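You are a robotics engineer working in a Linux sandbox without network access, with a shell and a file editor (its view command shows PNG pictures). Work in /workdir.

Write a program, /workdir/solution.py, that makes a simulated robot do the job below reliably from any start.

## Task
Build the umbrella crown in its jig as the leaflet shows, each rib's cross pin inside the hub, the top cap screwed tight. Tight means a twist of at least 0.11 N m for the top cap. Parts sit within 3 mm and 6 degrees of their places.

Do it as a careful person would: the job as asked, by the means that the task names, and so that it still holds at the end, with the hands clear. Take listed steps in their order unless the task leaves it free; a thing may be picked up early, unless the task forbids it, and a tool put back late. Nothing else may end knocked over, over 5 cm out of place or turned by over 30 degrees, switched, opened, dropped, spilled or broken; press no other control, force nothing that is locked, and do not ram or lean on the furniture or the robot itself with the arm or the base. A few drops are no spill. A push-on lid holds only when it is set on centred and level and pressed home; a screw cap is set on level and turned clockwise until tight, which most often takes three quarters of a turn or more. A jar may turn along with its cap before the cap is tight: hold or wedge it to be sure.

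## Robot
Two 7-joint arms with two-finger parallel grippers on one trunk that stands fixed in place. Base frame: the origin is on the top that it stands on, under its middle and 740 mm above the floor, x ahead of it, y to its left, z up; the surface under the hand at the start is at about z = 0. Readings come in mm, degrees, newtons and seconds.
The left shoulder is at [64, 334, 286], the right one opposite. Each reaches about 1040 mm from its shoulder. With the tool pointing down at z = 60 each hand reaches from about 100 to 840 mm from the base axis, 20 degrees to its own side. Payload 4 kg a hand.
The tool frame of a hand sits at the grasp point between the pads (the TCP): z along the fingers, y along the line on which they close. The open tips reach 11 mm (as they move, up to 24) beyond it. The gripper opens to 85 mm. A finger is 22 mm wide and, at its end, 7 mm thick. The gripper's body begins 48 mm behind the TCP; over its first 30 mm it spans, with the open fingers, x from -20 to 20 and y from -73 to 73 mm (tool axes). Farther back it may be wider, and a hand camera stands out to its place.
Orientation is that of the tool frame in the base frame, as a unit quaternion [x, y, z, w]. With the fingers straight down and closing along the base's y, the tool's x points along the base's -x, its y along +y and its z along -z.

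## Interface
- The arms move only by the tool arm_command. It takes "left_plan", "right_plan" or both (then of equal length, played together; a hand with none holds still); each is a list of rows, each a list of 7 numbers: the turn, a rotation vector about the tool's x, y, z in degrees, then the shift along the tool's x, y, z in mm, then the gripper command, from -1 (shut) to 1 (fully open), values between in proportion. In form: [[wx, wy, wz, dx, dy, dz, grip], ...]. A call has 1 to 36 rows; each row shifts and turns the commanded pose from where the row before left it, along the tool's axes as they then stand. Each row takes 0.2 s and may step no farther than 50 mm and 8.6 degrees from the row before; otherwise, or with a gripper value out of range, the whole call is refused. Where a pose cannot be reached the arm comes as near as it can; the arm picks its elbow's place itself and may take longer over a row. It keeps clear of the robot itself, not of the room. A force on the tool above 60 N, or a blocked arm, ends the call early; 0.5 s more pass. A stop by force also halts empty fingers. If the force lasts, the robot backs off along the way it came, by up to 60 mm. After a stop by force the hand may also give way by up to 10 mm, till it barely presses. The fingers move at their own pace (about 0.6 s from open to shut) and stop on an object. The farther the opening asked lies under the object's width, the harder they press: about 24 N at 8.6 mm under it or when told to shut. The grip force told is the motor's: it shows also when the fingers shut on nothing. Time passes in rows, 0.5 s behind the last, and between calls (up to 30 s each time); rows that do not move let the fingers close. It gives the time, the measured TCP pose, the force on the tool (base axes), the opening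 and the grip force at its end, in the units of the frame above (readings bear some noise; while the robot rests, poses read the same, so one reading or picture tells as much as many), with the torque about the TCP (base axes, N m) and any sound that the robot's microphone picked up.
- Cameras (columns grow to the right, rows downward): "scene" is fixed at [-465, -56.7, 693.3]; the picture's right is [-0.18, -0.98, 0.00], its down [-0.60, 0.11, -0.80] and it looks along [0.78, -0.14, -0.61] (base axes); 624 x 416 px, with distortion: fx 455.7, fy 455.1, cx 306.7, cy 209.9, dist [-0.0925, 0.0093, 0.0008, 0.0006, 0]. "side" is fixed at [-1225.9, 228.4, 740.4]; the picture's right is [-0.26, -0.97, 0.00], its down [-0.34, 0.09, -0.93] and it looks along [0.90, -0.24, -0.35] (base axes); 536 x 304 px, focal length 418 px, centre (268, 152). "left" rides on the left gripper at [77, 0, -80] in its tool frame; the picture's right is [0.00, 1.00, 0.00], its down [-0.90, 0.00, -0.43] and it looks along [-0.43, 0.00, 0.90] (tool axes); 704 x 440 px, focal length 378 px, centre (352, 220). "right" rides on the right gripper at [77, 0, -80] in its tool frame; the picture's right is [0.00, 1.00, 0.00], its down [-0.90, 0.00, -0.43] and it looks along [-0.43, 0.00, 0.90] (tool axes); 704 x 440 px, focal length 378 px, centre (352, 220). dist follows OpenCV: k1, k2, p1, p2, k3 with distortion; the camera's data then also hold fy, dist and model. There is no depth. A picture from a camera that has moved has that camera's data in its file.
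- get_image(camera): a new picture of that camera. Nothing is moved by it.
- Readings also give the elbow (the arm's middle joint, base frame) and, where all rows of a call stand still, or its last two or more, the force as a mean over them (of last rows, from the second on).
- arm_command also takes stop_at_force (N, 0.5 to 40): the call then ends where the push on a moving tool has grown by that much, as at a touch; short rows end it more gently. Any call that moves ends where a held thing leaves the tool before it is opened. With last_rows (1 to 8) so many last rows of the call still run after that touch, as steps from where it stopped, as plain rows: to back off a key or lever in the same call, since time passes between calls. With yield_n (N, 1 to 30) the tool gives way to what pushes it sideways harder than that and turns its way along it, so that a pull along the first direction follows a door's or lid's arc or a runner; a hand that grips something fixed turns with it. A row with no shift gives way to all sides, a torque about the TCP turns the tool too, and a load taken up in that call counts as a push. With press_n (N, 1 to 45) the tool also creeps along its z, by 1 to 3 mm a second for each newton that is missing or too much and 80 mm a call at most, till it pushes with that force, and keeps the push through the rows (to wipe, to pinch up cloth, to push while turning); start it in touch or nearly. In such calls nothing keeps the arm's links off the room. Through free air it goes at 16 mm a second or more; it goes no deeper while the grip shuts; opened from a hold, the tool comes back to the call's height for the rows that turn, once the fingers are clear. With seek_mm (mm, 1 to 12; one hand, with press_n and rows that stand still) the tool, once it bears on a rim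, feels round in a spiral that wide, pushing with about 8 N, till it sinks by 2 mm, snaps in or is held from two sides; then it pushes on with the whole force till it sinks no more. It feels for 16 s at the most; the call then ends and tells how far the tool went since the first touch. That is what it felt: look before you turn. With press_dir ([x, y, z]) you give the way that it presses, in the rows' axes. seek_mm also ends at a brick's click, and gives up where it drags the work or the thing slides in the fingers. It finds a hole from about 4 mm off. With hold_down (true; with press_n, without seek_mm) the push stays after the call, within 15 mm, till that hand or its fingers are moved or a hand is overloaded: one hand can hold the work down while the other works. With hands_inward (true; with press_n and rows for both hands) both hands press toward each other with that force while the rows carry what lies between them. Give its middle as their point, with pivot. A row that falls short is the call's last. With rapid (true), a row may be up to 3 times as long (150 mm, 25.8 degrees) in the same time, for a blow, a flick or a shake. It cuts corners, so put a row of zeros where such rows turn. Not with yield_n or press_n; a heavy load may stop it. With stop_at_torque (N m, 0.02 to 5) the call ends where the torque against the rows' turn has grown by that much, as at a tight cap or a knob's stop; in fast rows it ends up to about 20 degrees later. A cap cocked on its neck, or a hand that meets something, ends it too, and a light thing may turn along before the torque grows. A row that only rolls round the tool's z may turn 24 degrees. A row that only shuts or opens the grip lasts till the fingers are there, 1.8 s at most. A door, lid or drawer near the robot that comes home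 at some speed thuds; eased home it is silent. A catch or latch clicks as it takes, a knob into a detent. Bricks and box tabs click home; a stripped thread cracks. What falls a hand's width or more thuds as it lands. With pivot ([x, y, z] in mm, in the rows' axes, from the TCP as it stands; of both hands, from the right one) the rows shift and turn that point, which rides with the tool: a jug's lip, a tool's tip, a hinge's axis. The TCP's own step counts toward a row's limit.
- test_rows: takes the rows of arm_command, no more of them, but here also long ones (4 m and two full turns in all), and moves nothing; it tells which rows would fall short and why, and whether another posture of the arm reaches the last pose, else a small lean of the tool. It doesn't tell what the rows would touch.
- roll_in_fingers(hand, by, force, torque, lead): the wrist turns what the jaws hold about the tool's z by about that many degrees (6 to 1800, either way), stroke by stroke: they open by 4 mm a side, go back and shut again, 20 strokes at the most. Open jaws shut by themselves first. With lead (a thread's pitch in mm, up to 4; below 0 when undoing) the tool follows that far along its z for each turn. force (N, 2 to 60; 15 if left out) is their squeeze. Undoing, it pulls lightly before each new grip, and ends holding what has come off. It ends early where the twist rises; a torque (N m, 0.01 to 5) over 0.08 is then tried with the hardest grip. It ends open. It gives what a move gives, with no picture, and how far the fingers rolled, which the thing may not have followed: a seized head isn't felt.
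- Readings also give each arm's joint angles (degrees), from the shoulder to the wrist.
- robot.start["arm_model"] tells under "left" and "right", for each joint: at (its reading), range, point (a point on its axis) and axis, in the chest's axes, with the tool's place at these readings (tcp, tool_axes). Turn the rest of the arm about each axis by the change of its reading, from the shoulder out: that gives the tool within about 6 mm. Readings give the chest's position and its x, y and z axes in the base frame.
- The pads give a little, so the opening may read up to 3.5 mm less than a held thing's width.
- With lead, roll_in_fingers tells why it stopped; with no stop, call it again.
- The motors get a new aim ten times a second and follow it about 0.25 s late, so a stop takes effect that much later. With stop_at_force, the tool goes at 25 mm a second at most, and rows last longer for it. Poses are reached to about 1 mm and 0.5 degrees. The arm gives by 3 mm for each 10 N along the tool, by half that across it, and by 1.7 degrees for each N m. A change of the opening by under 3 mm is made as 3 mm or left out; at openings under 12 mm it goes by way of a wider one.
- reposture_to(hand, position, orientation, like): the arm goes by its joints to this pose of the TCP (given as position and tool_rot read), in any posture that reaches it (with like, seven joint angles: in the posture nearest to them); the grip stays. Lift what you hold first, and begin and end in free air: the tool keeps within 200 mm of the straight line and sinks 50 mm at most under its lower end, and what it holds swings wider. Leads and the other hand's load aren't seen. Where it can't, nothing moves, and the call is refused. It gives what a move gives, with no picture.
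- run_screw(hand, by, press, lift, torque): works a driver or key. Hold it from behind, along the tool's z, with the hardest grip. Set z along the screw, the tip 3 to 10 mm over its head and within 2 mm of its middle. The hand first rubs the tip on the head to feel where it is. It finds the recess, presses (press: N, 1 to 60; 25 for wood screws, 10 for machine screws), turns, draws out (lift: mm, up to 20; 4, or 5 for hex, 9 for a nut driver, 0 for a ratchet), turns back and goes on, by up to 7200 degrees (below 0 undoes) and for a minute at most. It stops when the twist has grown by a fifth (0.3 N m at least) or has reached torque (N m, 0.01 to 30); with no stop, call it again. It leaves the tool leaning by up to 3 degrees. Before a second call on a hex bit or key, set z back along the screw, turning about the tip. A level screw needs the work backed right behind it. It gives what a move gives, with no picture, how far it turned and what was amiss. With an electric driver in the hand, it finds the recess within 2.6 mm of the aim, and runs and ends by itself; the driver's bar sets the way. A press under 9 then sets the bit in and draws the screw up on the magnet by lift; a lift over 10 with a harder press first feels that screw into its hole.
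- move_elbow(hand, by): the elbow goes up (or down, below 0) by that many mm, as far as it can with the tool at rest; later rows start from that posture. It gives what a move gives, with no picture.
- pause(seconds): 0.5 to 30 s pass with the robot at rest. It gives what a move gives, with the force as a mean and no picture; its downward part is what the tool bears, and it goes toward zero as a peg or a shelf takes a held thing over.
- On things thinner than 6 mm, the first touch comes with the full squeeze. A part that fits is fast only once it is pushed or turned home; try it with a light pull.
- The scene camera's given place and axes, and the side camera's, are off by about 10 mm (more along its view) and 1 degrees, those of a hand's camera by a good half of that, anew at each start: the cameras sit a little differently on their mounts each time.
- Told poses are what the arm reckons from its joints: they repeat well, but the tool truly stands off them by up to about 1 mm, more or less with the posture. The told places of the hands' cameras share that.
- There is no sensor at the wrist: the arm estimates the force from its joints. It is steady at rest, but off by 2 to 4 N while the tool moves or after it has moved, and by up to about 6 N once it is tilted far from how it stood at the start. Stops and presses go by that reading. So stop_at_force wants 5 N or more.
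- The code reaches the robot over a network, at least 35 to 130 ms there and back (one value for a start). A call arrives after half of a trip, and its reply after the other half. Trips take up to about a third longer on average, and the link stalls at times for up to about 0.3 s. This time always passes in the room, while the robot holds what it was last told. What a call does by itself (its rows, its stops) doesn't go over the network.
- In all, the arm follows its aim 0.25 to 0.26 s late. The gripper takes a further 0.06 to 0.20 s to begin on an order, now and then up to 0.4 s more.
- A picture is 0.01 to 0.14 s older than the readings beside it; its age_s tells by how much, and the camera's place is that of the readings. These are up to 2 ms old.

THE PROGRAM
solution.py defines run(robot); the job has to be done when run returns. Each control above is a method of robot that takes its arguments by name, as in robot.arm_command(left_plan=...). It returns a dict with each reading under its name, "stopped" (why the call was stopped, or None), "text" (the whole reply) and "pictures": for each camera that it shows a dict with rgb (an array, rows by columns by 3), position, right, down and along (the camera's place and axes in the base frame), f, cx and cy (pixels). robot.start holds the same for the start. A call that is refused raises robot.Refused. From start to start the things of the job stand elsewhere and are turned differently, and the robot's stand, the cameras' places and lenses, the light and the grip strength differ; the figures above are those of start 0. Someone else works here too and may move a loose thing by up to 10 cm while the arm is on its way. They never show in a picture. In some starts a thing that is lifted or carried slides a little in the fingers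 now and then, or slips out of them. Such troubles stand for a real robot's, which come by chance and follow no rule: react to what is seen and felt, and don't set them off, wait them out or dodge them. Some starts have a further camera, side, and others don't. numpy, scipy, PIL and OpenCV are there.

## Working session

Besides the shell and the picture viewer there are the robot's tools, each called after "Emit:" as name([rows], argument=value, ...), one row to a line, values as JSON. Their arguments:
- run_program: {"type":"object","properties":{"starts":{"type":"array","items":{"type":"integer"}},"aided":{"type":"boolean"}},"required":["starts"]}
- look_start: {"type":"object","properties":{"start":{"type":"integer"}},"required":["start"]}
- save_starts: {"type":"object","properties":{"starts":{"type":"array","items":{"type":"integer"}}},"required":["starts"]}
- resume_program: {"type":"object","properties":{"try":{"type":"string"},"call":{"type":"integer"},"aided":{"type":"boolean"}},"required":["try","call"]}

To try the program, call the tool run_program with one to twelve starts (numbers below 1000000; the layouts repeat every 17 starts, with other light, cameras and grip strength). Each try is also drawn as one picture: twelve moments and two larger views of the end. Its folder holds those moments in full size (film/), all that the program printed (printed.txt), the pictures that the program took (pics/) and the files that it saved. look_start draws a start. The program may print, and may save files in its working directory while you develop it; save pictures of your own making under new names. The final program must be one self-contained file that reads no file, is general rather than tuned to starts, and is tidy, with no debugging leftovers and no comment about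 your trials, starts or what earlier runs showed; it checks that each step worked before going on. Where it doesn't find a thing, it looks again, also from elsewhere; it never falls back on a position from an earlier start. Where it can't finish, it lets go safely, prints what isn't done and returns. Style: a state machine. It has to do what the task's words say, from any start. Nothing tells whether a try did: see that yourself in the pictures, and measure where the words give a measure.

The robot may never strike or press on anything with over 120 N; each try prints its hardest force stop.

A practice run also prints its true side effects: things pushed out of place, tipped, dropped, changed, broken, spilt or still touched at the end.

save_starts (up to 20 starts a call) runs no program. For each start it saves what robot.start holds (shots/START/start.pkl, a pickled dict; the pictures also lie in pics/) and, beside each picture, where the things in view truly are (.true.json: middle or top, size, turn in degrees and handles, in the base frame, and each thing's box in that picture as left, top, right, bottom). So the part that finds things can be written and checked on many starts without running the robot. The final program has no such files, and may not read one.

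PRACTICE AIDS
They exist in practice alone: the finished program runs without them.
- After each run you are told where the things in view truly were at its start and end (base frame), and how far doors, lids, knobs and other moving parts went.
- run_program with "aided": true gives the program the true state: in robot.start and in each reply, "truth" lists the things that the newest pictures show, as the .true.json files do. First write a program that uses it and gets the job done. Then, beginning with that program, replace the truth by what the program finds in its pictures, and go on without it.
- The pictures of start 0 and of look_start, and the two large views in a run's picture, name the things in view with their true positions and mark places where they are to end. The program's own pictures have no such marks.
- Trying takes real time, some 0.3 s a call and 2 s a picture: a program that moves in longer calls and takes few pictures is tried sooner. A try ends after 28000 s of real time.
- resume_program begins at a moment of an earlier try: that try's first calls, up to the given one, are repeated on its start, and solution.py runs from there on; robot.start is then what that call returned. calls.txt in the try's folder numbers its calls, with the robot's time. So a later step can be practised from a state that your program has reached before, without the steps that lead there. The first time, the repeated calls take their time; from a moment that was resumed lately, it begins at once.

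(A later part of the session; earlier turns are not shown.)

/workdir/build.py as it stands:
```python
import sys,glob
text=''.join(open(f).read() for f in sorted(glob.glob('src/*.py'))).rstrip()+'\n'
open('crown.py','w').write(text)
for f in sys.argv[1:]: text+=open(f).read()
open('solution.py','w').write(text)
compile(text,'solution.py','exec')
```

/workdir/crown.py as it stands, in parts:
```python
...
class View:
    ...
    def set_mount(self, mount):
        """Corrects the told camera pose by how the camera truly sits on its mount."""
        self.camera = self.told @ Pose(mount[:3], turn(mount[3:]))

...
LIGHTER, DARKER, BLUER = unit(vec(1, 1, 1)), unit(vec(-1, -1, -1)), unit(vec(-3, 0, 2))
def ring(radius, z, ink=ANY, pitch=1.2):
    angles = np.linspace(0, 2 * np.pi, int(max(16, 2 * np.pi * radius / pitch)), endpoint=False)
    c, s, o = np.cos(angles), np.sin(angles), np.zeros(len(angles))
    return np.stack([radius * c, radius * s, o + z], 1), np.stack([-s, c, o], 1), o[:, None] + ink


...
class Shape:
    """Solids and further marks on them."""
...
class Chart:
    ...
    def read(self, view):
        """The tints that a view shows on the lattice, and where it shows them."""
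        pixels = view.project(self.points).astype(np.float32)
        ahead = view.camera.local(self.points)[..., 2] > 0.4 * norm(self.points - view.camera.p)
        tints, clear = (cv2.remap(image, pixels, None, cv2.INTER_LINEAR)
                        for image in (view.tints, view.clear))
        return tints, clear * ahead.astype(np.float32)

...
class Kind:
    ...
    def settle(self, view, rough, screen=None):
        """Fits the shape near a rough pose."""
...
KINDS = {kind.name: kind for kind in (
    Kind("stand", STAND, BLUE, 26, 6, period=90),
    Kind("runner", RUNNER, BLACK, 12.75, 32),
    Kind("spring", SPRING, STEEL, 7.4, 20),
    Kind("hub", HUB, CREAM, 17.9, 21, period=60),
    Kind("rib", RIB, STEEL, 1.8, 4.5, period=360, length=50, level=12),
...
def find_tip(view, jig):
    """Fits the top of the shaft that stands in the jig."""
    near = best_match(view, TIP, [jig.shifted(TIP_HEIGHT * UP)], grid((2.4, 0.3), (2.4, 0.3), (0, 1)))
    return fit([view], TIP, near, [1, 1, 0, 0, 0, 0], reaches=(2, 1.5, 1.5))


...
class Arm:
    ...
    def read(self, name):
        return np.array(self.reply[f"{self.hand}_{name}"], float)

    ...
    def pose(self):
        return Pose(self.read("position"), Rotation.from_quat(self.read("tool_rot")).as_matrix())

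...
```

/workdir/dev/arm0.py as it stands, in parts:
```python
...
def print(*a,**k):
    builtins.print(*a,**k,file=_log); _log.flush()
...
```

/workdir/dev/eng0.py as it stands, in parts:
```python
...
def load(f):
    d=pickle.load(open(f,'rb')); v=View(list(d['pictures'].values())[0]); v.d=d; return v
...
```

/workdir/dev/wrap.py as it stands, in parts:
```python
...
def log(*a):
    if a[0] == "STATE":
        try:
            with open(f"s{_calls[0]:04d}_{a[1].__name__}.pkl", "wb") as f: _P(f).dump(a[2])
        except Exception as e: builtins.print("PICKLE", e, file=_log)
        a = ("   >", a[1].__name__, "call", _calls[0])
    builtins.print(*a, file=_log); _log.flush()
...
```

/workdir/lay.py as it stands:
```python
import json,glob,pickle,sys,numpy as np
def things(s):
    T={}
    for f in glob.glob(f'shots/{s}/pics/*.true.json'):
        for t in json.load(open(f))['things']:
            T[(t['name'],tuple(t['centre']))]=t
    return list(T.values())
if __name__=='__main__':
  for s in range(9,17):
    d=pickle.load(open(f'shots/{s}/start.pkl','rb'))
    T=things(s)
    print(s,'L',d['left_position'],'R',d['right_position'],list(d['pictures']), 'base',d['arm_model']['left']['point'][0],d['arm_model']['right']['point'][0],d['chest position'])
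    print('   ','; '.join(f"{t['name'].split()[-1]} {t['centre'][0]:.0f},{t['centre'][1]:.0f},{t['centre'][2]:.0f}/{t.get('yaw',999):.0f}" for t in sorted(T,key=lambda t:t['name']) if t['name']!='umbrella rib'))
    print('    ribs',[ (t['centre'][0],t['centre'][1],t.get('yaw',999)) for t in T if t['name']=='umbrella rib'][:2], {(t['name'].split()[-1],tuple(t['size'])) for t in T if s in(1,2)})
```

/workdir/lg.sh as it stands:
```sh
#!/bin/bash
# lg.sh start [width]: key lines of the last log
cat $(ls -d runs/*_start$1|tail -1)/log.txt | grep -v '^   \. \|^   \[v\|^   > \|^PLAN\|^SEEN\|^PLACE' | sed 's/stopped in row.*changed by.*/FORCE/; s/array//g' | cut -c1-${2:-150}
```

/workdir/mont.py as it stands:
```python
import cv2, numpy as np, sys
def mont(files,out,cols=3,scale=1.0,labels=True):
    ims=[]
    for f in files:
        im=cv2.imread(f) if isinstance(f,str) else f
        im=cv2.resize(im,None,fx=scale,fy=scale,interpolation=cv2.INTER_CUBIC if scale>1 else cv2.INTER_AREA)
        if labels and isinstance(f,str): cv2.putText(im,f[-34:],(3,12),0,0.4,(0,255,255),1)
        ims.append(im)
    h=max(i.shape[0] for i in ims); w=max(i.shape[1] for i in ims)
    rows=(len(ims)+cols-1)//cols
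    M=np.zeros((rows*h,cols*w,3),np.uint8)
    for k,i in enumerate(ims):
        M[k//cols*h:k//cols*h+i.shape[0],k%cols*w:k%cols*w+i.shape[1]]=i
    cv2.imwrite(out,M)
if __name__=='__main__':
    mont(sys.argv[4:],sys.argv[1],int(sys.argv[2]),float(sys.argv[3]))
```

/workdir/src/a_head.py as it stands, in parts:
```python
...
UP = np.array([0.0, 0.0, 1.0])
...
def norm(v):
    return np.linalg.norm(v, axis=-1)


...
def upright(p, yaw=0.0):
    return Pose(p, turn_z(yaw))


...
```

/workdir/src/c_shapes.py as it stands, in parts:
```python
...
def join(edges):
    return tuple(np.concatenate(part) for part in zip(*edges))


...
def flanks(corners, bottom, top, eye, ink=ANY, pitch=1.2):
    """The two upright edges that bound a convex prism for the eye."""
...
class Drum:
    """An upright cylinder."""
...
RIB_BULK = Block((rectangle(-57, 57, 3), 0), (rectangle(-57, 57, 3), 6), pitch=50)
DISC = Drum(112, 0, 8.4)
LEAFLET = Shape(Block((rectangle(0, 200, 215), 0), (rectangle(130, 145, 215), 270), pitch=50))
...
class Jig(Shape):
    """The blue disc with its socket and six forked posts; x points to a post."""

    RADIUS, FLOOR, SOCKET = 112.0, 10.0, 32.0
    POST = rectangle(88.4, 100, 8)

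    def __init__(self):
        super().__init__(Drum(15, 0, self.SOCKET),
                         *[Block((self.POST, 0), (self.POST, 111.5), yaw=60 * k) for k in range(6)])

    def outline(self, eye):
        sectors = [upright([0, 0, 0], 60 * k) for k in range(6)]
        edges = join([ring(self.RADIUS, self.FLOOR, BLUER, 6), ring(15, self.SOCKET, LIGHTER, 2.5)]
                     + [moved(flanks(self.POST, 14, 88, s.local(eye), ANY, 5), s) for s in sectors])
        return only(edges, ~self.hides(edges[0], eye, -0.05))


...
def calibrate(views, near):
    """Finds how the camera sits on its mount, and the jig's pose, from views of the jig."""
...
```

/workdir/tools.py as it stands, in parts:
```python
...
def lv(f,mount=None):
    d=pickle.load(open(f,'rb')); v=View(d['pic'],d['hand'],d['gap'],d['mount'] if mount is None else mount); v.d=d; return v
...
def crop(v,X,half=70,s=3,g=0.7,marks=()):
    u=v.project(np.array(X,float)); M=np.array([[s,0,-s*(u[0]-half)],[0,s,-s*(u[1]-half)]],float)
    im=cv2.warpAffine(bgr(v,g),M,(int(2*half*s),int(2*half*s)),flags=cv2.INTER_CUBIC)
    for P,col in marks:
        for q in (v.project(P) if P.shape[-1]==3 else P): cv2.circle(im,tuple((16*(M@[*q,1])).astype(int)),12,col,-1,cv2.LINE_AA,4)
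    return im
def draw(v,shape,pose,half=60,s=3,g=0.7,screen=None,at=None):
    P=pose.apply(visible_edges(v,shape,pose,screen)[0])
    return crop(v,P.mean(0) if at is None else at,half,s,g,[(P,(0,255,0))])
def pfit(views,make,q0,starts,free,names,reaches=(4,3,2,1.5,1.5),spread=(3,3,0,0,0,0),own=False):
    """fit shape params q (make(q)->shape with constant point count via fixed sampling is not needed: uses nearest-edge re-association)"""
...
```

Emit:
run_program(starts=[23,14,12,13])

```text
start 23: the program ran to its end; ended at 376 s after 162 calls; force stops 0; side effects: none; picture: runs/018_start23/film.png
truly, at the start (base frame, mm): umbrella shaft middle [293.0, 407.0, 65.0], turned -125.0 degrees; black runner middle [414.0, 378.0, 16.0], turned -159.0 degrees; buffer spring middle [354.0, 339.0, 10.0], turned 27.0 degrees; slotted hub middle [418.0, 524.0, 10.0], turned -55.0 degrees; brass lock plate middle [524.0, 449.0, 5.0], turned -114.0 degrees; red washer middle [203.0, 354.0, 3.0], turned -109.0 degrees; umbrella rib middle [218.0, 20.0, 15.0], turned -14.0 degrees; umbrella rib middle [210.0, -9.0, 15.0], turned -16.0 degrees; umbrella rib middle [202.0, -38.0, 15.0], turned -15.0 degrees; umbrella rib middle [194.0, -67.0, 15.0], turned -14.0 degrees; umbrella rib middle [186.0, -96.0, 15.0], turned -15.0 degrees; umbrella rib middle [178.0, -125.0, 15.0], turned -16.0 degrees; top cap middle [394.0, 457.0, 9.0], turned -12.0 degrees; crown leaflet middle [612.0, 135.0, 133.0], turned -85.0 degrees; shaft stand middle [293.0, 407.0, 13.0], turned -125.0 degrees; rib rest middle [194.0, -52.0, 6.0], turned -105.0 degrees
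truly, at the end (base frame, mm): umbrella shaft middle [330.0, 155.0, 71.0], turned 150.0 degrees; black runner middle [331.0, 155.0, 50.0], turned 150.0 degrees; buffer spring middle [377.0, 176.0, 22.0], turned 63.0 degrees; slotted hub middle [418.0, 524.0, 10.0], turned -55.0 degrees; brass lock plate middle [524.0, 449.0, 5.0], turned -114.0 degrees; red washer middle [203.0, 354.0, 3.0], turned -109.0 degrees; umbrella rib middle [218.0, 20.0, 15.0], turned -14.0 degrees; umbrella rib middle [210.0, -9.0, 15.0], turned -16.0 degrees; umbrella rib middle [202.0, -38.0, 15.0], turned -15.0 degrees; umbrella rib middle [194.0, -67.0, 15.0], turned -14.0 degrees; umbrella rib middle [186.0, -96.0, 15.0], turned -15.0 degrees; umbrella rib middle [178.0, -125.0, 15.0], turned -16.0 degrees; top cap middle [394.0, 457.0, 9.0], turned -12.0 degrees; crown leaflet middle [612.0, 135.0, 133.0], turned -85.0 degrees; shaft stand middle [293.0, 407.0, 13.0], turned -126.0 degrees; rib rest middle [194.0, -52.0, 6.0], turned -105.0 degrees

start 14: the program ran to its end; ended at 669 s after 367 calls; force stops 0; side effects: cr cap is still touched; picture: runs/018_start14/film.png
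truly, at the start (base frame, mm): umbrella shaft middle [421.0, 341.0, 65.0], turned -109.0 degrees; black runner middle [451.0, 215.0, 16.0], turned 173.0 degrees; buffer spring middle [384.0, 409.0, 10.0], turned 21.0 degrees; slotted hub middle [209.0, 141.0, 10.0], turned 156.0 degrees; brass lock plate middle [141.0, 535.0, 5.0], turned -73.0 degrees; red washer middle [321.0, 293.0, 3.0], turned 53.0 degrees; umbrella rib middle [153.0, -9.0, 15.0], turned 34.0 degrees; umbrella rib middle [170.0, -34.0, 15.0], turned 32.0 degrees; umbrella rib middle [186.0, -59.0, 15.0], turned 33.0 degrees; umbrella rib middle [202.0, -85.0, 15.0], turned 34.0 degrees; umbrella rib middle [218.0, -110.0, 15.0], turned 33.0 degrees; umbrella rib middle [235.0, -135.0, 15.0], turned 32.0 degrees; top cap middle [276.0, 341.0, 9.0], turned -80.0 degrees; shaft stand middle [421.0, 341.0, 13.0], turned -109.0 degrees; crown leaflet middle [626.0, 255.0, 133.0], turned -88.0 degrees; rib rest middle [191.0, -74.0, 6.0], turned -57.0 degrees
truly, at the end (base frame, mm): umbrella shaft middle [330.0, 155.0, 71.0], turned -149.0 degrees; black runner middle [330.0, 155.0, 50.0], turned 158.0 degrees; buffer spring middle [330.0, 155.0, 76.0], turned -33.0 degrees; slotted hub middle [330.0, 155.0, 98.0], turned -88.0 degrees; brass lock plate middle [330.0, 155.0, 113.0], turned -60.0 degrees; red washer middle [330.0, 155.0, 120.0], turned 40.0 degrees; umbrella rib middle [385.0, 187.0, 106.0], turned 30.0 degrees; umbrella rib middle [330.0, 219.0, 106.0], turned 90.0 degrees; umbrella rib middle [275.0, 123.0, 106.0], turned -150.0 degrees; umbrella rib middle [275.0, 186.0, 106.0], turned 150.0 degrees; umbrella rib middle [330.0, 92.0, 106.0], turned -90.0 degrees; umbrella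 rib middle [385.0, 124.0, 106.0], turned -30.0 degrees; top cap middle [275.0, 341.0, 9.0], turned -80.0 degrees; shaft stand middle [421.0, 341.0, 13.0], turned -109.0 degrees; crown leaflet middle [626.0, 255.0, 133.0], turned -88.0 degrees; rib rest middle [191.0, -74.0, 6.0], turned -57.0 degrees

start 12: the program ran to its end; ended at 755 s after 396 calls; force stops 0; side effects: none; picture: runs/018_start12/film.png
truly, at the start (base frame, mm): umbrella shaft middle [359.0, 249.0, 65.0], turned -111.0 degrees; black runner middle [293.0, 235.0, 16.0], turned 69.0 degrees; buffer spring middle [260.0, 304.0, 10.0], turned -104.0 degrees; slotted hub middle [235.0, 1.0, 10.0], turned 34.0 degrees; brass lock plate middle [438.0, 238.0, 5.0], turned -68.0 degrees; red washer middle [88.0, 87.0, 3.0], turned 7.0 degrees; umbrella rib middle [280.0, -87.0, 15.0], turned -19.0 degrees; umbrella rib middle [270.0, -115.0, 15.0], turned -21.0 degrees; umbrella rib middle [260.0, -143.0, 15.0], turned -20.0 degrees; umbrella rib middle [250.0, -171.0, 15.0], turned -18.0 degrees; umbrella rib middle [239.0, -199.0, 15.0], turned -20.0 degrees; umbrella rib middle [229.0, -228.0, 15.0], turned -21.0 degrees; top cap middle [324.0, 423.0, 9.0], turned 124.0 degrees; shaft stand middle [359.0, 249.0, 13.0], turned -111.0 degrees; rib rest middle [251.0, -156.0, 6.0], turned -110.0 degrees; crown leaflet middle [604.0, 133.0, 133.0], turned -85.0 degrees
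truly, at the end (base frame, mm): umbrella shaft middle [330.0, 105.0, 71.0], turned -150.0 degrees; black runner middle [330.0, 105.0, 50.0], turned 58.0 degrees; buffer spring middle [330.0, 105.0, 76.0], turned -122.0 degrees; slotted hub middle [330.0, 105.0, 98.0], turned 29.0 degrees; brass lock plate middle [330.0, 105.0, 113.0], turned -98.0 degrees; red washer middle [330.0, 105.0, 120.0], turned -22.0 degrees; umbrella rib middle [385.0, 137.0, 106.0], turned 30.0 degrees; umbrella rib middle [330.0, 169.0, 106.0], turned 90.0 degrees; umbrella rib middle [330.0, 42.0, 106.0], turned -90.0 degrees; umbrella rib middle [385.0, 73.0, 106.0], turned -30.0 degrees; umbrella rib middle [275.0, 137.0, 106.0], turned 151.0 degrees; umbrella rib middle [275.0, 74.0, 106.0], turned -150.0 degrees; top cap middle [324.0, 423.0, 9.0], turned 124.0 degrees; shaft stand middle [359.0, 249.0, 13.0], turned -111.0 degrees; bare stem middle [396.0, 766.0, 15.0], turned -3.0 degrees; crown leaflet middle [604.0, 133.0, 133.0], turned -85.0 degrees

start 13: the program ran to its end; ended at 608 s after 342 calls; force stops 0; side effects: none; picture: runs/018_start13/film.png
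truly, at the start (base frame, mm): umbrella shaft middle [302.0, 253.0, 65.0], turned -112.0 degrees; black runner middle [407.0, 218.0, 16.0], turned -124.0 degrees; buffer spring middle [127.0, 420.0, 10.0], turned -116.0 degrees; slotted hub middle [283.0, 448.0, 10.0], turned -131.0 degrees; brass lock plate middle [175.0, 170.0, 5.0], turned -82.0 degrees; red washer middle [258.0, 342.0, 3.0], turned 120.0 degrees; umbrella rib middle [260.0, -67.0, 15.0], turned 10.0 degrees; umbrella rib middle [265.0, -97.0, 15.0], turned 8.0 degrees; umbrella rib middle [270.0, -126.0, 15.0], turned 9.0 degrees; umbrella rib middle [275.0, -156.0, 15.0], turned 11.0 degrees; umbrella rib middle [280.0, -186.0, 15.0], turned 9.0 degrees; umbrella rib middle [284.0, -215.0, 15.0], turned 8.0 degrees; top cap middle [408.0, 276.0, 9.0], turned -17.0 degrees; crown leaflet middle [577.0, 96.0, 133.0], turned -96.0 degrees; rib rest middle [269.0, -142.0, 6.0], turned -81.0 degrees; shaft stand middle [302.0, 253.0, 13.0], turned -112.0 degrees
truly, at the end (base frame, mm): umbrella shaft middle [330.0, 105.0, 71.0], turned -150.0 degrees; black runner middle [330.0, 105.0, 50.0], turned -154.0 degrees; buffer spring middle [330.0, 105.0, 76.0], turned 110.0 degrees; slotted hub middle [330.0, 105.0, 98.0], turned 150.0 degrees; brass lock plate middle [330.0, 105.0, 113.0], turned -54.0 degrees; red washer middle [331.0, 105.0, 120.0], turned 105.0 degrees; umbrella rib middle [275.0, 136.0, 106.0], turned 150.0 degrees; umbrella rib middle [385.0, 137.0, 106.0], turned 30.0 degrees; umbrella rib middle [330.0, 168.0, 106.0], turned 90.0 degrees; umbrella rib middle [330.0, 41.0, 106.0], turned -90.0 degrees; umbrella rib middle [385.0, 73.0, 106.0], turned -30.0 degrees;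 umbrella rib middle [275.0, 73.0, 106.0], turned -150.0 degrees; top cap middle [408.0, 276.0, 9.0], turned -17.0 degrees; shaft stand middle [302.0, 253.0, 13.0], turned -112.0 degrees; crown leaflet middle [577.0, 96.0, 133.0], turned -96.0 degrees
```

```bash
cd /workdir && ./lg.sh 23 170 | sed -n '/STEP spring/,$p' | head -30; for s in 14 12 13; do echo == $s; ./lg.sh $s 170 | sed -n '/STEP cap/,$p' | head -8; done; for s in 14 12 13; do echo == $s;  ./lg.sh $s 110 | grep "^TROUBLE\|^SEEK\|^SETDOWN\|^CAL\|^SEARCH" | head -12; done
```

```text
STEP spring 0
REFIND [([355.8, 338.5, 0.0], 0.0, 0.43)]
NEAR [-0.28  0.22  0.  ] 0.0 0.6238001698797399
GRIP 13.9 held [ 0.44  1.35 31.2 ] [0.87 0.55 0.  ] 0.0 0.587472489005641
   SWING FAILED [329.65 153.59 199.2 ] [  33.   10.    0.  117.    0.   53. -123.] stopped (left hand): the held thing left the tool; the commanded pose is now the measur
TROUBLE the left arm stopped: stopped (left hand): the held thing left the tool; the commanded pose is now the measured one
SEARCH [([382.7, 174.7, 0.0], 0.46), ([355.4, 145.2, 0.0], 0.13)]
STEP spring 0
REFIND [([376.3, 172.8, 0.0], 0.0, 0.17)]
TROUBLE there is no room to grip the spring
SEARCH [([382.0, 175.8, 0.0], 0.41)]
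STEP spring 0
REFIND [([376.9, 172.0, 0.0], 0.0, 0.2)]
TROUBLE there is no room to grip the spring
SEARCH [([381.7, 175.7, 0.0], 0.53)]
STEP spring 0
REFIND [([377.2, 172.3, 0.0], 0.0, 0.22)]
TROUBLE there is no room to grip the spring
== 14
STEP cap 0
REFIND [([274.1, 340.9, 0.0], 0.0, 0.27)]
NEAR [-0.34  0.48  0.  ] 0.0 0.48955367370085284
GRIP 28.1 held [ 0.48 -0.7  27.8 ] [-0.62 -0.15  0.  ] 0.0 0.4211711012331167
TROUBLE there is no free way for the hand
SETDOWN [181.13 255.65   0.  ] [181.36 256.49  27.8 ] [ 78.  49.   0.  67.   0.  64. 117.] 6.153751075248891
TROUBLE there is no free way for the hand
SETDOWN [181.13 255.65   0.  ] [181.36 256.49  27.8 ] [ 78.  49.   0.  67.   0.  64. 117.] 6.153751075248891
== 12
STEP cap 0
REFIND []
TROUBLE the cap is not where it was seen
SEARCH [([324.7, 421.9, 0.0], 0.37)]
STEP cap 0
REFIND []
TROUBLE the cap is not where it was seen
SEARCH [([324.8, 421.8, 0.0], 0.38)]
== 13
STEP cap 0
REFIND []
TROUBLE the cap is not where it was seen
TROUBLE there is no free way for the hand
TROUBLE there is no free way for the hand
TROUBLE there is no free way for the hand
== 14
CAL left [-0.13 -5.79 -7.24 -0.14  0.16  0.93] [331.13 155.65   0.  ] 30.215991772572462 0.9504084247499068
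SETDOWN [171.13  75.65   0.  ] [173.37  68.9   34.1 ] [ 70.  39.   0. 101.   3.  76.   4.] 22.509999679458133
SEEK [-1.31  0.3  -2.68] None
SEEK [1.22 1.15 1.86] None
SEEK [ 0.17 -2.   -2.48] None
SETDOWN [331.13 345.65   0.  ] [328.91 344.56  30.5 ] [ -8.  21.   0. 124.  -6.  47. -17.] 14.674284326525381
SEEK [ 1.23  0.83 21.4 ] None
SEEK [ 1.15 -2.29 21.2 ] None
SEEK [ 1.58 -2.41 21.4 ] None
TROUBLE the fingers missed the washer
SEARCH [([255.1, 285.3, 0.0], 1.68)]
CAL right [-1.89  4.46  9.32  0.17  0.27  0.37] [328.61 154.65   0.  ] 29.993037177864725 0.8799579814475266
== 12
CAL left [ 1.24 -0.06  6.29 -1.01  0.11  0.1 ] [330.43 104.05   0.  ] 30.163318247604373 0.938873124192135
CAL right [ -0.97   3.3  -10.93  -0.12   0.27   0.18] [329.2  105.23   0.  ] 30.0253035613336 0.88711179713810
SETDOWN [170.43  44.05   0.  ] [173.12  44.03  33.8 ] [ 82.  23.   0. 118.  19.  35. -82.] 12.770404940795856
SEEK [2.3  0.44 2.56] None
SEEK [1.16 0.59 2.43] None
SEEK [-0.47  2.52  2.28] stopped in row 2 (left hand): it sank and bears again, or is held from two sides; the
TROUBLE the left arm stopped: stopped in row 4 (left hand): the held thing left the tool; the commanded pose i
SEARCH [([260.1, -143.9, 12.0], 1.21), ([244.6, -171.1, 12.0], 0.89)]
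TROUBLE the cap is not where it was seen
SEARCH [([324.7, 421.9, 0.0], 0.37)]
TROUBLE the cap is not where it was seen
SEARCH [([324.8, 421.8, 0.0], 0.38)]
== 13
CAL left [ 1.27 -3.14 -9.89  0.3   0.47  0.23] [330.48 105.6    0.  ] 29.82194873450648 0.9295273698258326
TROUBLE the spring is no longer where it was seen
SEARCH [([127.4, 421.1, 0.0], 0.76)]
SETDOWN [330.48 345.6    0.  ] [338.11 348.54  33.5 ] [ -8.  38.   0. 103.  -4.  75.  -4.] 34.07718578961831
SEEK [ 0.08 -2.92  2.34] None
SETDOWN [160.48  55.6    0.  ] [159.18  53.03  30.8 ] [ 84.  28.   0. 115.  16.  58.  24.] 7.650849315737048
CAL right [ 0.62 -2.67  2.6  -0.38 -0.29  0.57] [329.67 104.73   0.  ] 29.829397362457275 0.8933699455170465
TROUBLE the cap is not where it was seen
TROUBLE there is no free way for the hand
TROUBLE there is no free way for the hand
TROUBLE there is no free way for the hand
```

```bash
cd /workdir && ./lg.sh 14 135 | grep "^STEP\|^HOVER\|^SEAT\|^CHECK\|^SEEK\|^TARGET\|^GRIP" | sed -E 's/([0-9]\.[0-9]{2})[0-9]+/\1/g; s/ +/ /g' | sed -n '1,32p;55,100p'
```

```text
STEP shaft 0
GRIP 8.8 held [ 0. 0. 85.9] [ 0.21 -1.03 0. ] 0.85 0.47
HOVER [ 0.05 0.3 -0. ] 0.70 free (([ 0.31, 0.31, -0.54]), ([0. , 0.69, 0. ]), 0.71)
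TARGET [ 0.06 -0.15 0. ] 0.92 224
SEAT shaft [-0.06 -0.48 0.01] FORCE
CHECK shaft [-0.29 -0.14 0. ] 0.65 0.71 362
STEP runner 0
GRIP 25.6 held [-0.35 0.57 50.7 ] [ 0.05 -0.47 0. ] 0.0 0.62
HOVER [ 0.29 -0.31 -0. ] 0.63 free (([-0.39, -0.32, 1.84]), ([-0. , 1.35, 0. ]), 0.72)
TARGET [ 0.34 0.44 130. ] 0.68 62
SEAT runner [0.18 0.28 4.7 ] None
CHECK runner [-0.07 0.61 0. ] 0.0 0.70 222
STEP spring 0
GRIP 14.4 held [ 0.26 0.45 31.1 ] [0.76 0.12 0. ] 0.0 0.60
HOVER [0.11 0.31 0. ] 0.64 free (([-2.28, 0.21, 3.15]), ([-0. , -0.39, 0. ]), 0.62)
TARGET [ 0.81 0.58 130. ] 0.66 62
SEAT spring [-0.02 -0.05 -0.2 ] FORCE
CHECK spring [-0.16 0.06 0. ] 0.0 0.81 87
STEP hub 0
GRIP 35.6 held [14.24 0.43 31.79] [-0.82 -0.13 0. ] 0.05 0.39
STEP hub 0
GRIP 35.2 held [ 1.11 -0.35 32. ] [ 0.54 -0.65 0. ] -0.40 0.80
HOVER [-0.12 0.27 0. ] 0.77 free (([-0.99, 0.27, 0.7 ]), ([ 0. , -0.79, 0. ]), 0.77)
TARGET [ 0.45 -0.82 130. ] 0.70 61
SEAT hub [0. 0.14 0.8 ] FORCE
CHECK hub [-0.07 0.35 0. ] -0.17 0.69 506
STEP rib 0
GRIP 3.6 held [-11.79 0.25 23.55] [-0.34 0.41 0. ] 0.11 0.92
HOVER [-0.15 -0.03 0. ] 0.74 free (([ 0.6 , -0.04, 1.41]), ([-0. , 2.85, -0. ]), 0.79)
TARGET [ -1.22 -0.17 130. ] 0.74 62
SEAT rib [ 0.46 -0.43 -0.23] FORCE
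CHECK rib [0.52 0.02 0. ] -0.00 0.86 205
HOVER [0.53 0.95 0. ] 0.57 free (([1.11, 0.96, 2.55]), ([-0. , 3.36, 0. ]), 0.63)
TARGET [ -0.09 0.79 130. ] 0.83 61
SEAT rib [ 0.72 -0.5 2.4 ] FORCE
SEEK [ 0.17 -2. -2.48] None
CHECK rib [ 0.07 -1.43 0. ] 0.23 0.76 207
STEP rib 5
GRIP 3.6 held [-12.03 0.21 22.82] [-0.29 0.32 0. ] 0.06 0.92
HOVER [ 0.4 0.72 -0. ] 0.57 free (([2.17, 0.72, 2.18]), ([ 0. , 5.42, -0. ]), 0.64)
TARGET [ -0.98 0.03 130. ] 0.79 61
SEAT rib [ 0.42 -0.13 -0.3 ] FORCE
CHECK rib [ 0.43 -0.37 0. ] 0.09 0.71 206
STEP plate 0
GRIP 15.9 held [ 8.84 0.15 29.29] [-0.05 -0.15 0. ] 0.0 0.85
STEP plate 0
GRIP 15.9 held [ 0.26 0.35 28.5 ] [ 0.4 -0.34 0. ] 0.0 0.86
HOVER [-0.2 -0.27 0. ] 0.83 free (([-0.73, -0.26, 0.62]), ([ 0. , -0.51, 0. ]), 0.84)
TARGET [ -2.85 1.79 130. ] 0.62 61
SEAT plate [ 0.36 0.34 21.5 ] FORCE
SEEK [ 1.23 0.83 21.4 ] None
SEAT plate [ 1.01 0.23 21.5 ] FORCE
SEEK [ 1.15 -2.29 21.2 ] None
SEAT plate [ 0.75 -2.61 21.3 ] FORCE
SEEK [ 1.58 -2.41 21.4 ] None
SEAT plate [ 1.39 -2.37 21.5 ] FORCE
CHECK plate [ 0.77 -1.05 0. ] 0.0 0.19 246
STEP washer 0
GRIP 0.0 held [10.53 -0.33 26.1 ] [-0.19 1.17 0. ] 0.0 0.07
STEP washer 0
GRIP 21.6 held [-0.16 -0.41 24.4 ] [-0.41 -0.11 0. ] 0.0 0.47
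HOVER [-0.1 -0.16 0. ] 0.53 free (([-1.12, -0.07, 2.21]), ([0. , 2.99, 0. ]), 0.82)
TARGET [ -0.17 0.83 130. ] 0.56 61
SEAT washer [ 0.75 0.86 -0. ] None
CHECK washer [-0.02 0.18 0. ] 0.0 0.51 134
STEP cap 0
GRIP 28.1 held [ 0.48 -0.7 27.8 ] [-0.62 -0.15 0. ] 0.0 0.42
```

```bash
cd /workdir && ./lg.sh 12 135 | grep -B12 -A10 "^TROUBLE the left" | sed -E 's/([0-9]\.[0-9]{2})[0-9]+/\1/g; s/ +/ /g'; grep -B7 -A3 "^TROUBLE the left" runs/018_start12/log.txt | cut -c1-170; grep -B7 -A1 "SWING FAILED" runs/018_start23/log.txt | cut -c1-170
```

```text
STEP rib 3
REFIND [([229.6, -228.2, 12.0], -20.9, 0.83), ([250.3, -171.8, 12.0], -18.3, 0.73), ([260.4, -143.8, 12.0], -19.8, 0.69)]
NEAR [ 0.54 -0.38 0. ] 0.03 0.90
GRIP 3.7 held [-11.94 -0.2 23.38] [-0.24 0.07 0. ] -0.01 0.78
HOVER [ 0.12 1.16 -0. ] 0.73 free (([1.35, 1.21, 1.78]), ([-0. , 4.51, -0. ]), 0.75)
TARGET [ -0.12 1.46 130. ] 0.84 61
SEAT rib [ 0.15 -0.75 0.02] FORCE
CHECK rib [ 0.07 -0.78 0. ] 0.02 0.91 205
STEP rib 4
REFIND [([260.6, -143.8, 12.0], -19.8, 0.93), ([249.4, -171.6, 12.0], -18.4, 0.84)]
NEAR [-0.68 0.27 0. ] 0.07 0.90
GRIP 3.7 held [-11.98 -0.49 23.12] [ 0.03 -0.67 0. ] 0.10 0.68
TROUBLE the left arm stopped: stopped in row 4 (left hand): the held thing left the tool; the commanded pose is now the measured one
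SEARCH [([260.1, -143.9, 12.0], 1.21), ([244.6, -171.1, 12.0], 0.89)]
STEP rib 4
REFIND [([259.8, -143.5, 12.0], -19.9, 0.9), ([231.8, -166.5, 12.0], 162.6, 0.42)]
NEAR [ 0.9 -0.12 0. ] 0.10 0.89
GRIP 3.7 held [-12.06 -0.3 23.2 ] [-0.12 -0.16 0. ] -0.11 0.81
HOVER [-0.4 0.81 0. ] 0.57 free (([-0.21, 0.81, 2.29]), ([-0. , 2.68, 0. ]), 0.6)
TARGET [ 0.38 0.33 130. ] 0.89 61
SEAT rib [-0.18 0.12 -0.09] FORCE
CHECK rib [-0.37 -0.09 0. ] 0.13 0.71 206
STEP rib 5
   . l t468.9 aim [ 237.37 -167.53   35.34] y-18 t0 err [ 0.13 -0.17 -0.24] F[-1.4 -0.4  2.3] g14.9 q[ 71  47   1  88   0  44 128]  
   . l t470.1 aim [ 237.37 -167.53   35.34] y-18 t0 err [ 0.13 -0.27 -0.24] F[-1.3 -0.3  2.5] g3.7 q[ 71  47   1  88   0  44 128]  
   [v072] left [ 237.7  -168.61   34.91]
GRIP 3.7 held [-11.98  -0.49  23.12] [ 0.03 -0.67  0.  ] 0.10997369637737364 0.682957437633445
   > carry call 242
PLACE [331.02  51.98 126.1 ] -89.82473057427205 [  46.   21.    0.  110.    0.   49. -136.] 20.76043751256603
   . l t471.6 aim [ 237.37 -167.53  188.1 ] y-18 t0 err [ 0.33 -0.47 -2.6 ] F[-1.  -0.2  1.1] g0.0 q[ 71  35   1  80   0  65 128] stopped in row 4 (left hand): the held t
TROUBLE the left arm stopped: stopped in row 4 (left hand): the held thing left the tool; the commanded pose is now the measured one
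   > recover call 243
   > search call 243
   . l t472.9 aim [ 237.7 -168.   230. ] y-18 t0 err [-0.6 -0.3  0.2] F[-0.6 -1.6  0.2] g85.2 q[ 70  33   0  75   0  71 128]  
   . l t229.4 aim [355.57 338.76  31.27] y-75 t0 err [-0.27 -0.26 -0.07] F[-0.3 -0.9  0.3] g13.9 q[  -1   31    1  134   -3   14 -100]  
   [v032] left [356.22 338.11  30.97]
GRIP 13.9 held [ 0.44  1.35 31.2 ] [0.87 0.55 0.  ] 0.0 0.587472489005641
   > carry call 108
PLACE [329.65 153.59  97.2 ] -89.95691112916819 [  33.   10.    0.  117.    0.   53. -123.] 5.395080418232315
   . l t231.2 aim [355.57 338.76 199.2 ] y-75 t0 err [-0.07 -0.06  0.8 ] F[-0.2 -1.5  1.2] g13.9 q[   0    7    2  122    0   52 -103]  
   . l t233.2 aim [329.65 153.59 199.2 ] y-90 t0 err [16.05 41.11 -0.2 ] F[ 0.1  0.6 -0.7] g0.0 q[  26    9    1  118    0   52 -119] stopped (left hand): the held thing 
   SWING FAILED [329.65 153.59 199.2 ] [  33.   10.    0.  117.    0.   53. -123.] stopped (left hand): the held thing left the tool; the commanded pose is now the measur
TROUBLE the left arm stopped: stopped (left hand): the held thing left the tool; the commanded pose is now the measured one
```

```bash
cd /workdir && python3 - <<'E'
s=open('src/c_shapes.py').read()
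s=s.replace("112.0, 10.0, 32.0","112.0, 12.0, 34.0").replace("(self.POST, 111.5)","(self.POST, 113)").replace("flanks(self.POST, 14, 88,","flanks(self.POST, 16, 90,").replace("DISC = Drum(112, 0, 8.4)","DISC = Drum(112, 0, 10.4)")
open('src/c_shapes.py','w').write(s)
E
python3 build.py dev/wrap.py; cat >> tools.py <<'E'
import re
def runviews(run):
    """list of (state, stepname, sector, view file) in order"""
    out=[];st=None;step=(None,0)
    for l in open(run+'/log.txt'):
        if l.startswith('   > '): st=l.split()[1]
        elif l.startswith('STEP'): step=(l.split()[1],int(l.split()[2]))
        elif l.startswith('   [v'): out.append((st,*step,run+'/'+l.split()[0][1:-1]+'.pkl'))
    return out
_cal={}
def recal(run,hand='left'):
    if (run,hand) not in _cal:
        L=open(run+'/log.txt').read().split('\n')
        i=[k for k,l in enumerate(L) if l.startswith('CAL '+hand)][0]
        fs=[run+'/'+l.split()[0][1:-1]+'.pkl' for l in L[:i] if l.startswith('   [v')][-4:]
        n=[float(x) for x in re.findall(r'-?\d+\.?\d*',L[i])]
        m,f=calibrate([lv(f,np.zeros(6)) for f in fs],upright([n[6],n[7],0],n[9]))
        _cal[run,hand]=m,f.pose@upright([0,0,0],60*round((n[9]-f.pose.yaw)/60))
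    return _cal[run,hand]
def rv(run,f):
    v=lv(f); m,j=recal(run,v.hand); v.set_mount(m); v.jig=j; return v
E
python3 - <<'E'
from tools import *
for run in ['runs/018_start14','runs/018_start12','runs/018_start13']:
    print(run,recal(run)[0])
    out=[]
    for st,name,sec,f in runviews(run):
        if st in('aim','check') and name!='shaft':
            v=rv(run,f); t=find_tip(v,v.jig); d=(t.pose.p-v.jig.p)
            out.append(f"{name[:3]}{st[0]} {d[0]:.1f},{d[1]:.1f}/{t.support:.2f}")
    print('; '.join(out))
E
```

```text
runs/018_start14 [-0.14 -4.93 -9.04 -0.14  0.16  0.93]
runa -0.5,-0.1/0.65; runc -0.3,0.0/0.74; spra -0.2,-0.0/0.67; sprc -0.3,-0.2/0.79; huba -0.4,-0.1/0.72; hubc -0.2,-0.1/0.79; riba -0.7,0.1/0.76; ribc -0.5,0.2/0.74; riba -0.5,-0.4/0.80; ribc -0.4,-0.3/0.80; riba 0.0,-0.3/0.80; ribc 0.1,-0.1/0.75; riba 0.2,0.1/0.79; ribc -0.0,0.1/0.80; riba -0.1,0.3/0.86; ribc -0.2,-0.3/0.78; riba -0.5,-0.2/0.83; ribc -0.5,-0.2/0.69; plaa -0.8,-0.3/0.77; plac -0.5,0.2/0.76; wasa -0.1,-0.2/0.60; wasc -0.2,-0.4/0.56
runs/018_start12 [ 1.23  0.8   4.49 -1.01  0.11  0.09]
runa 0.0,0.3/0.61; runc -0.0,0.3/0.64; spra -0.1,0.4/0.60; sprc 0.1,0.5/0.70; huba 0.0,0.3/0.68; hubc -0.1,0.4/0.73; riba -0.2,0.2/0.75; ribc -0.1,0.2/0.63; riba 0.2,0.3/0.61; ribc 0.1,0.4/0.58; riba 0.3,0.2/0.72; ribc -0.8,1.1/0.71; riba -0.5,1.3/0.86; ribc 0.4,-0.1/0.67; riba 0.4,-0.0/0.89; ribc 0.2,-0.1/0.77; riba -0.1,0.2/0.84; ribc -0.2,0.1/0.90; plaa -0.4,0.2/0.64; plac -0.1,0.3/0.73; wasa -0.2,0.1/0.71; wasc -0.5,0.6/0.69
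runs/018_start13 [  1.27  -2.28 -11.7    0.3    0.47   0.23]
runa 0.0,-0.1/0.71; runc -0.4,0.0/0.70; spra -0.1,0.1/0.63; sprc -0.0,0.4/0.69; huba 0.1,0.5/0.70; hubc 0.2,-0.1/0.72; riba -0.5,0.1/0.58; ribc -0.2,0.0/0.58; riba -0.2,-0.4/0.70; ribc -0.4,-0.3/0.64; riba 0.1,-0.2/0.63; ribc -0.6,-0.0/0.62; riba -0.1,0.1/0.47; ribc 0.2,-0.1/0.42; riba 0.0,0.2/0.62; ribc 0.3,-0.2/0.74; riba -0.4,-0.0/0.54; ribc 2.4,-1.4/0.60; plaa -0.1,0.6/0.70; plac -0.3,0.4/0.76; wasa -0.8,0.9/0.80; wasc -1.0,0.8/0.70
```

```bash
cd /workdir && python3 - <<'E'
from tools import *
ims=[]
for run,P in (('runs/018_start14',(275.5,341)),('runs/018_start12',(324,423)),('runs/018_start13',(408,276))):
    fs=[f for st,name,sec,f in runviews(run) if name=='cap' and st in('approach','grasp')][:3]
    for f in fs[:3 if '14' in run else 1]:
        v=rv(run,f); d=norm(v.camera.p-[*P,9]); half=int(24*378/d)
        fi=KINDS['cap'].settle(v,upright([*P,0])); fr=KINDS['runner'].settle(v,upright([*P,0]))
        print(f,fi.pose.p,fi.support,fr.support)
        ims.append(cv2.resize(crop(v,[*P,9],half,4,0.55),(300,300),interpolation=cv2.INTER_AREA))
cv2.imwrite('v/a.png',np.hstack(ims))
E
```

```text
runs/018_start14/v107.pkl [274.23 340.39   0.  ] 0.581963612979516 0.3966626827705633
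runs/018_start14/v108.pkl [273.99 340.68   0.  ] 0.5250021298726399 0.25962582432660936
runs/018_start14/v109.pkl [273.42 340.22   0.  ] 0.5134056976863316 0.17787642697493233
runs/018_start12/v101.pkl [324.45 421.72   0.  ] 0.5786089911496729 0.2698952215368097
runs/018_start13/v101.pkl [407.58 276.43   0.  ] 0.6765517385382401 0.3725512805622294
```

View /workdir/v/a.png

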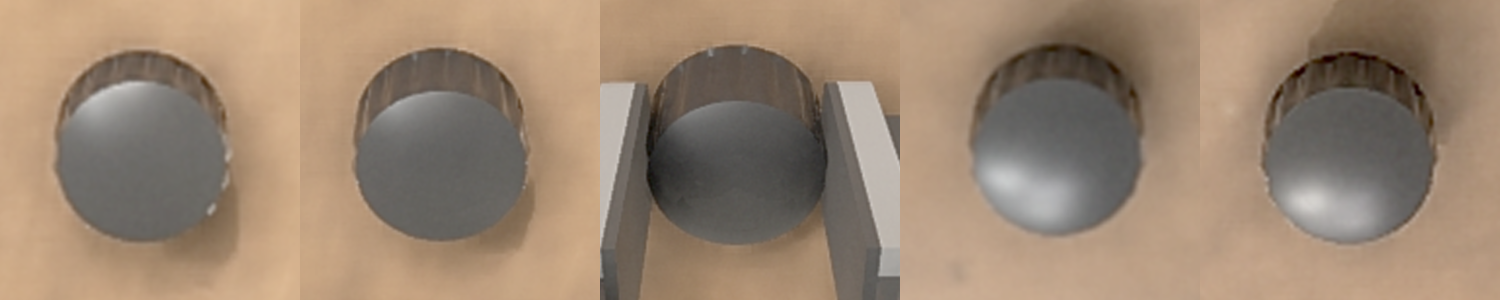

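```bash
cd /workdir && cat >> tools.py <<'E'
def truth_of(run,name):
    s=int(run.split('start')[1])%17
    return [t for t in pickle.load(open('v/truth.pkl','rb'))[s] if t['name'].endswith(name)]
def part_views(name,runs,states=('approach','grasp')):
    V=[];P=[]
    for run in runs:
        for st,n,sec,f in runviews(run):
            if n==name and st in states:
                v=rv(run,f); t=truth_of(run,name)[0]; p=upright([*t['centre'][:2],0],t['yaw'] if name=='hub' else 0)
                if v.tool.tilt<3 and norm((v.tool.p-p.p)[:2])<5:
                    fi=KINDS[name].settle(v,p)
                    if fi.support>0.4: V.append(v);P.append(fi.pose)
    return V,P
E
python3 - <<'E'
from tools import *
R=['runs/018_start14','runs/018_start12','runs/018_start13','runs/018_start23']
import builtins
def short(*a):
    builtins.print(a[0],[x[1] for x in a[1]])
import tools; tools.print=short
V,P=part_views('cap',R); V=V[:8];P=P[:8]
sh,ps=pfit(V,lambda q:Shape(Drum(q[0],q[1],q[2])),[13.9,0,15],P,[0,2],['r','b','h'])
ims=[draw(v,sh,p,65,2.3) for v,p in list(zip(V,ps))[1:3]]
V,P=part_views('washer',R)
sh,ps=pfit(V,lambda q:Shape(Drum(q[0],0,q[1]),marks=[ring(q[2],q[1],DARKER,0.5)]),[11,6,3.2],P,[0,1,2],['r','h','bore'])
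ims+=[draw(V[-1],sh,ps[-1],65,2.3)]
V,P=part_views('runner',R)
sh,ps=pfit(V,lambda q:Shape(Drum(q[0],q[1],32),Drum(q[2],0,q[1]),Drum(q[3],0,q[5]),marks=[ring(q[4],32,pitch=0.5)]),[12.75,25,8.5,9.4,5.45,1],P,[0,1,2,3,4],['R','fl','r','foot','bore','fh'])
ims+=[draw(V[-1],sh,ps[-1],65,2.3)]
V,P=part_views('spring',R)
sh,ps=pfit(V,lambda q:Shape(Drum(q[0],q[1],q[2])),[7.2,0.3,19.6],P,[0,2],['r','b','h'])
ims+=[draw(V[-1],sh,ps[-1],65,2.3),crop(V[-1],ps[-1].p+10*UP,65,2.3)]
V,P=part_views('plate',R)
sh,ps=pfit(V,lambda q:Shape(Drum(q[0],0,q[1]),Drum(q[2],q[1],9),marks=[ring(q[3],9,DARKER,0.5)]),[16.95,3.1,8.45,3.2],P,[0,1,2,3],['r','h','boss','bore'])
cv2.imwrite('v/a.png',np.vstack([np.hstack(ims[:3]),np.hstack(ims[3:6])]))
E
```

```text
{'r': 12.98, 'b': 0.0, 'h': 16.78} [0.75, 0.76, 0.65, 0.38, 0.8, 0.61]
{'r': 10.65, 'h': 6.49, 'bore': 3.13} [0.79, 0.88, 0.67, 0.95, 0.89, 0.87]
{'R': 12.5, 'fl': 23.46, 'r': 8.56, 'foot': 9.58, 'bore': 5.45, 'fh': 1.0} [0.78, 0.72, 0.68, 0.89, 0.79, 0.82, 0.73, 0.66, 0.71, 0.86]
{'r': 6.89, 'b': 0.3, 'h': 19.73} [0.7, 0.59, 0.76, 0.7, 0.5, 0.92, 0.78, 0.58]
{'r': 17.05, 'h': 3.05, 'boss': 8.64, 'bore': 3.11} [0.82, 0.9, 0.71]
```

View /workdir/v/a.png

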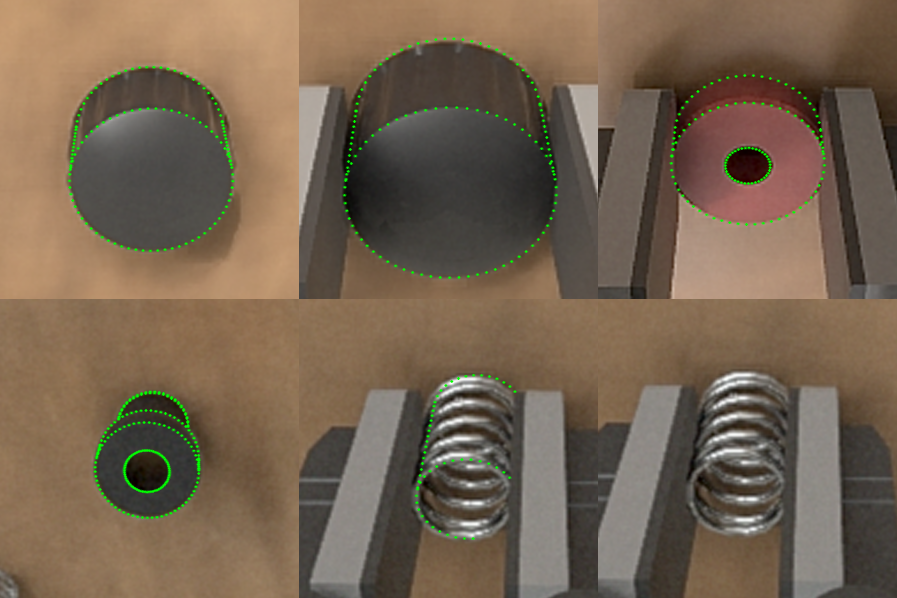

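```bash
cd /workdir && python3 - <<'E'
from tools import *
R=['runs/018_start14','runs/018_start12','runs/018_start13','runs/018_start23']
import builtins,tools
tools.print=lambda *a: builtins.print(a[0],[x[1] for x in a[1]])
V,P=part_views('cap',R); V=V[:8];P=P[:8]
sh,ps=pfit(V,lambda q:Shape(Drum(q[0],q[4],q[1]),marks=[ring(q[2],q[3])]),[13.8,14,13,17,1],P,[0,1,2,3,4],['r','h','r2','h2','b'])
ims=[draw(V[2],sh,ps[2],65,2.3)]
run='runs/018_start12'
rvs=runviews(run); i=[k for k,x in enumerate(rvs) if x[0]=='search'][0]
for x in rvs[i:i+4:2]+rvs[i+4:i+5]:
    v=rv(run,x[3]); ims.append(cv2.resize(crop(v,[245,-165,12],110,3),(299,299),interpolation=cv2.INTER_AREA))
run='runs/018_start23'
x=[x for x in runviews(run) if x[0]=='approach'][-1]
v=rv(run,x[3]); ims.append(crop(v,[377,176,22],65,2.3))
cv2.imwrite('v/a.png',np.hstack(ims))
E
./lg.sh 12 | grep -A8 "STEP rib 5" | cut -c1-120
```

```text
{'r': 13.04, 'h': 16.14, 'r2': 13.02, 'h2': 16.1, 'b': -1.07} [0.8, 0.82, 0.67, 0.5, 0.84, 0.66]
STEP rib 5
REFIND [([244.3, -170.7, 12.0], -17.4, 0.89)]
NEAR [0.64 0.29 0.  ] 0.020985102311556147 0.9024390243902439
GRIP 3.7 held [-11.9   -0.09  23.33] [-0.13  0.02  0.  ] 0.101411829728427 0.7550627752347477
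HOVER [-0.04 -0.34  0.  ] 0.5795530696250216 free (([ 1.37, -0.33,  2.12]), ([ 0.  ,  5.13, -0.  ]), 0.69)
TARGET [ -0.47   0.38 130.  ] 0.7868852459016393 61
SEAT rib [-0.19 -0.18  0.07] FORCE
CHECK rib [-0.11 -0.55  0.  ] 0.1488656712591485 0.7183970300084167 206
STEP plate 0
```

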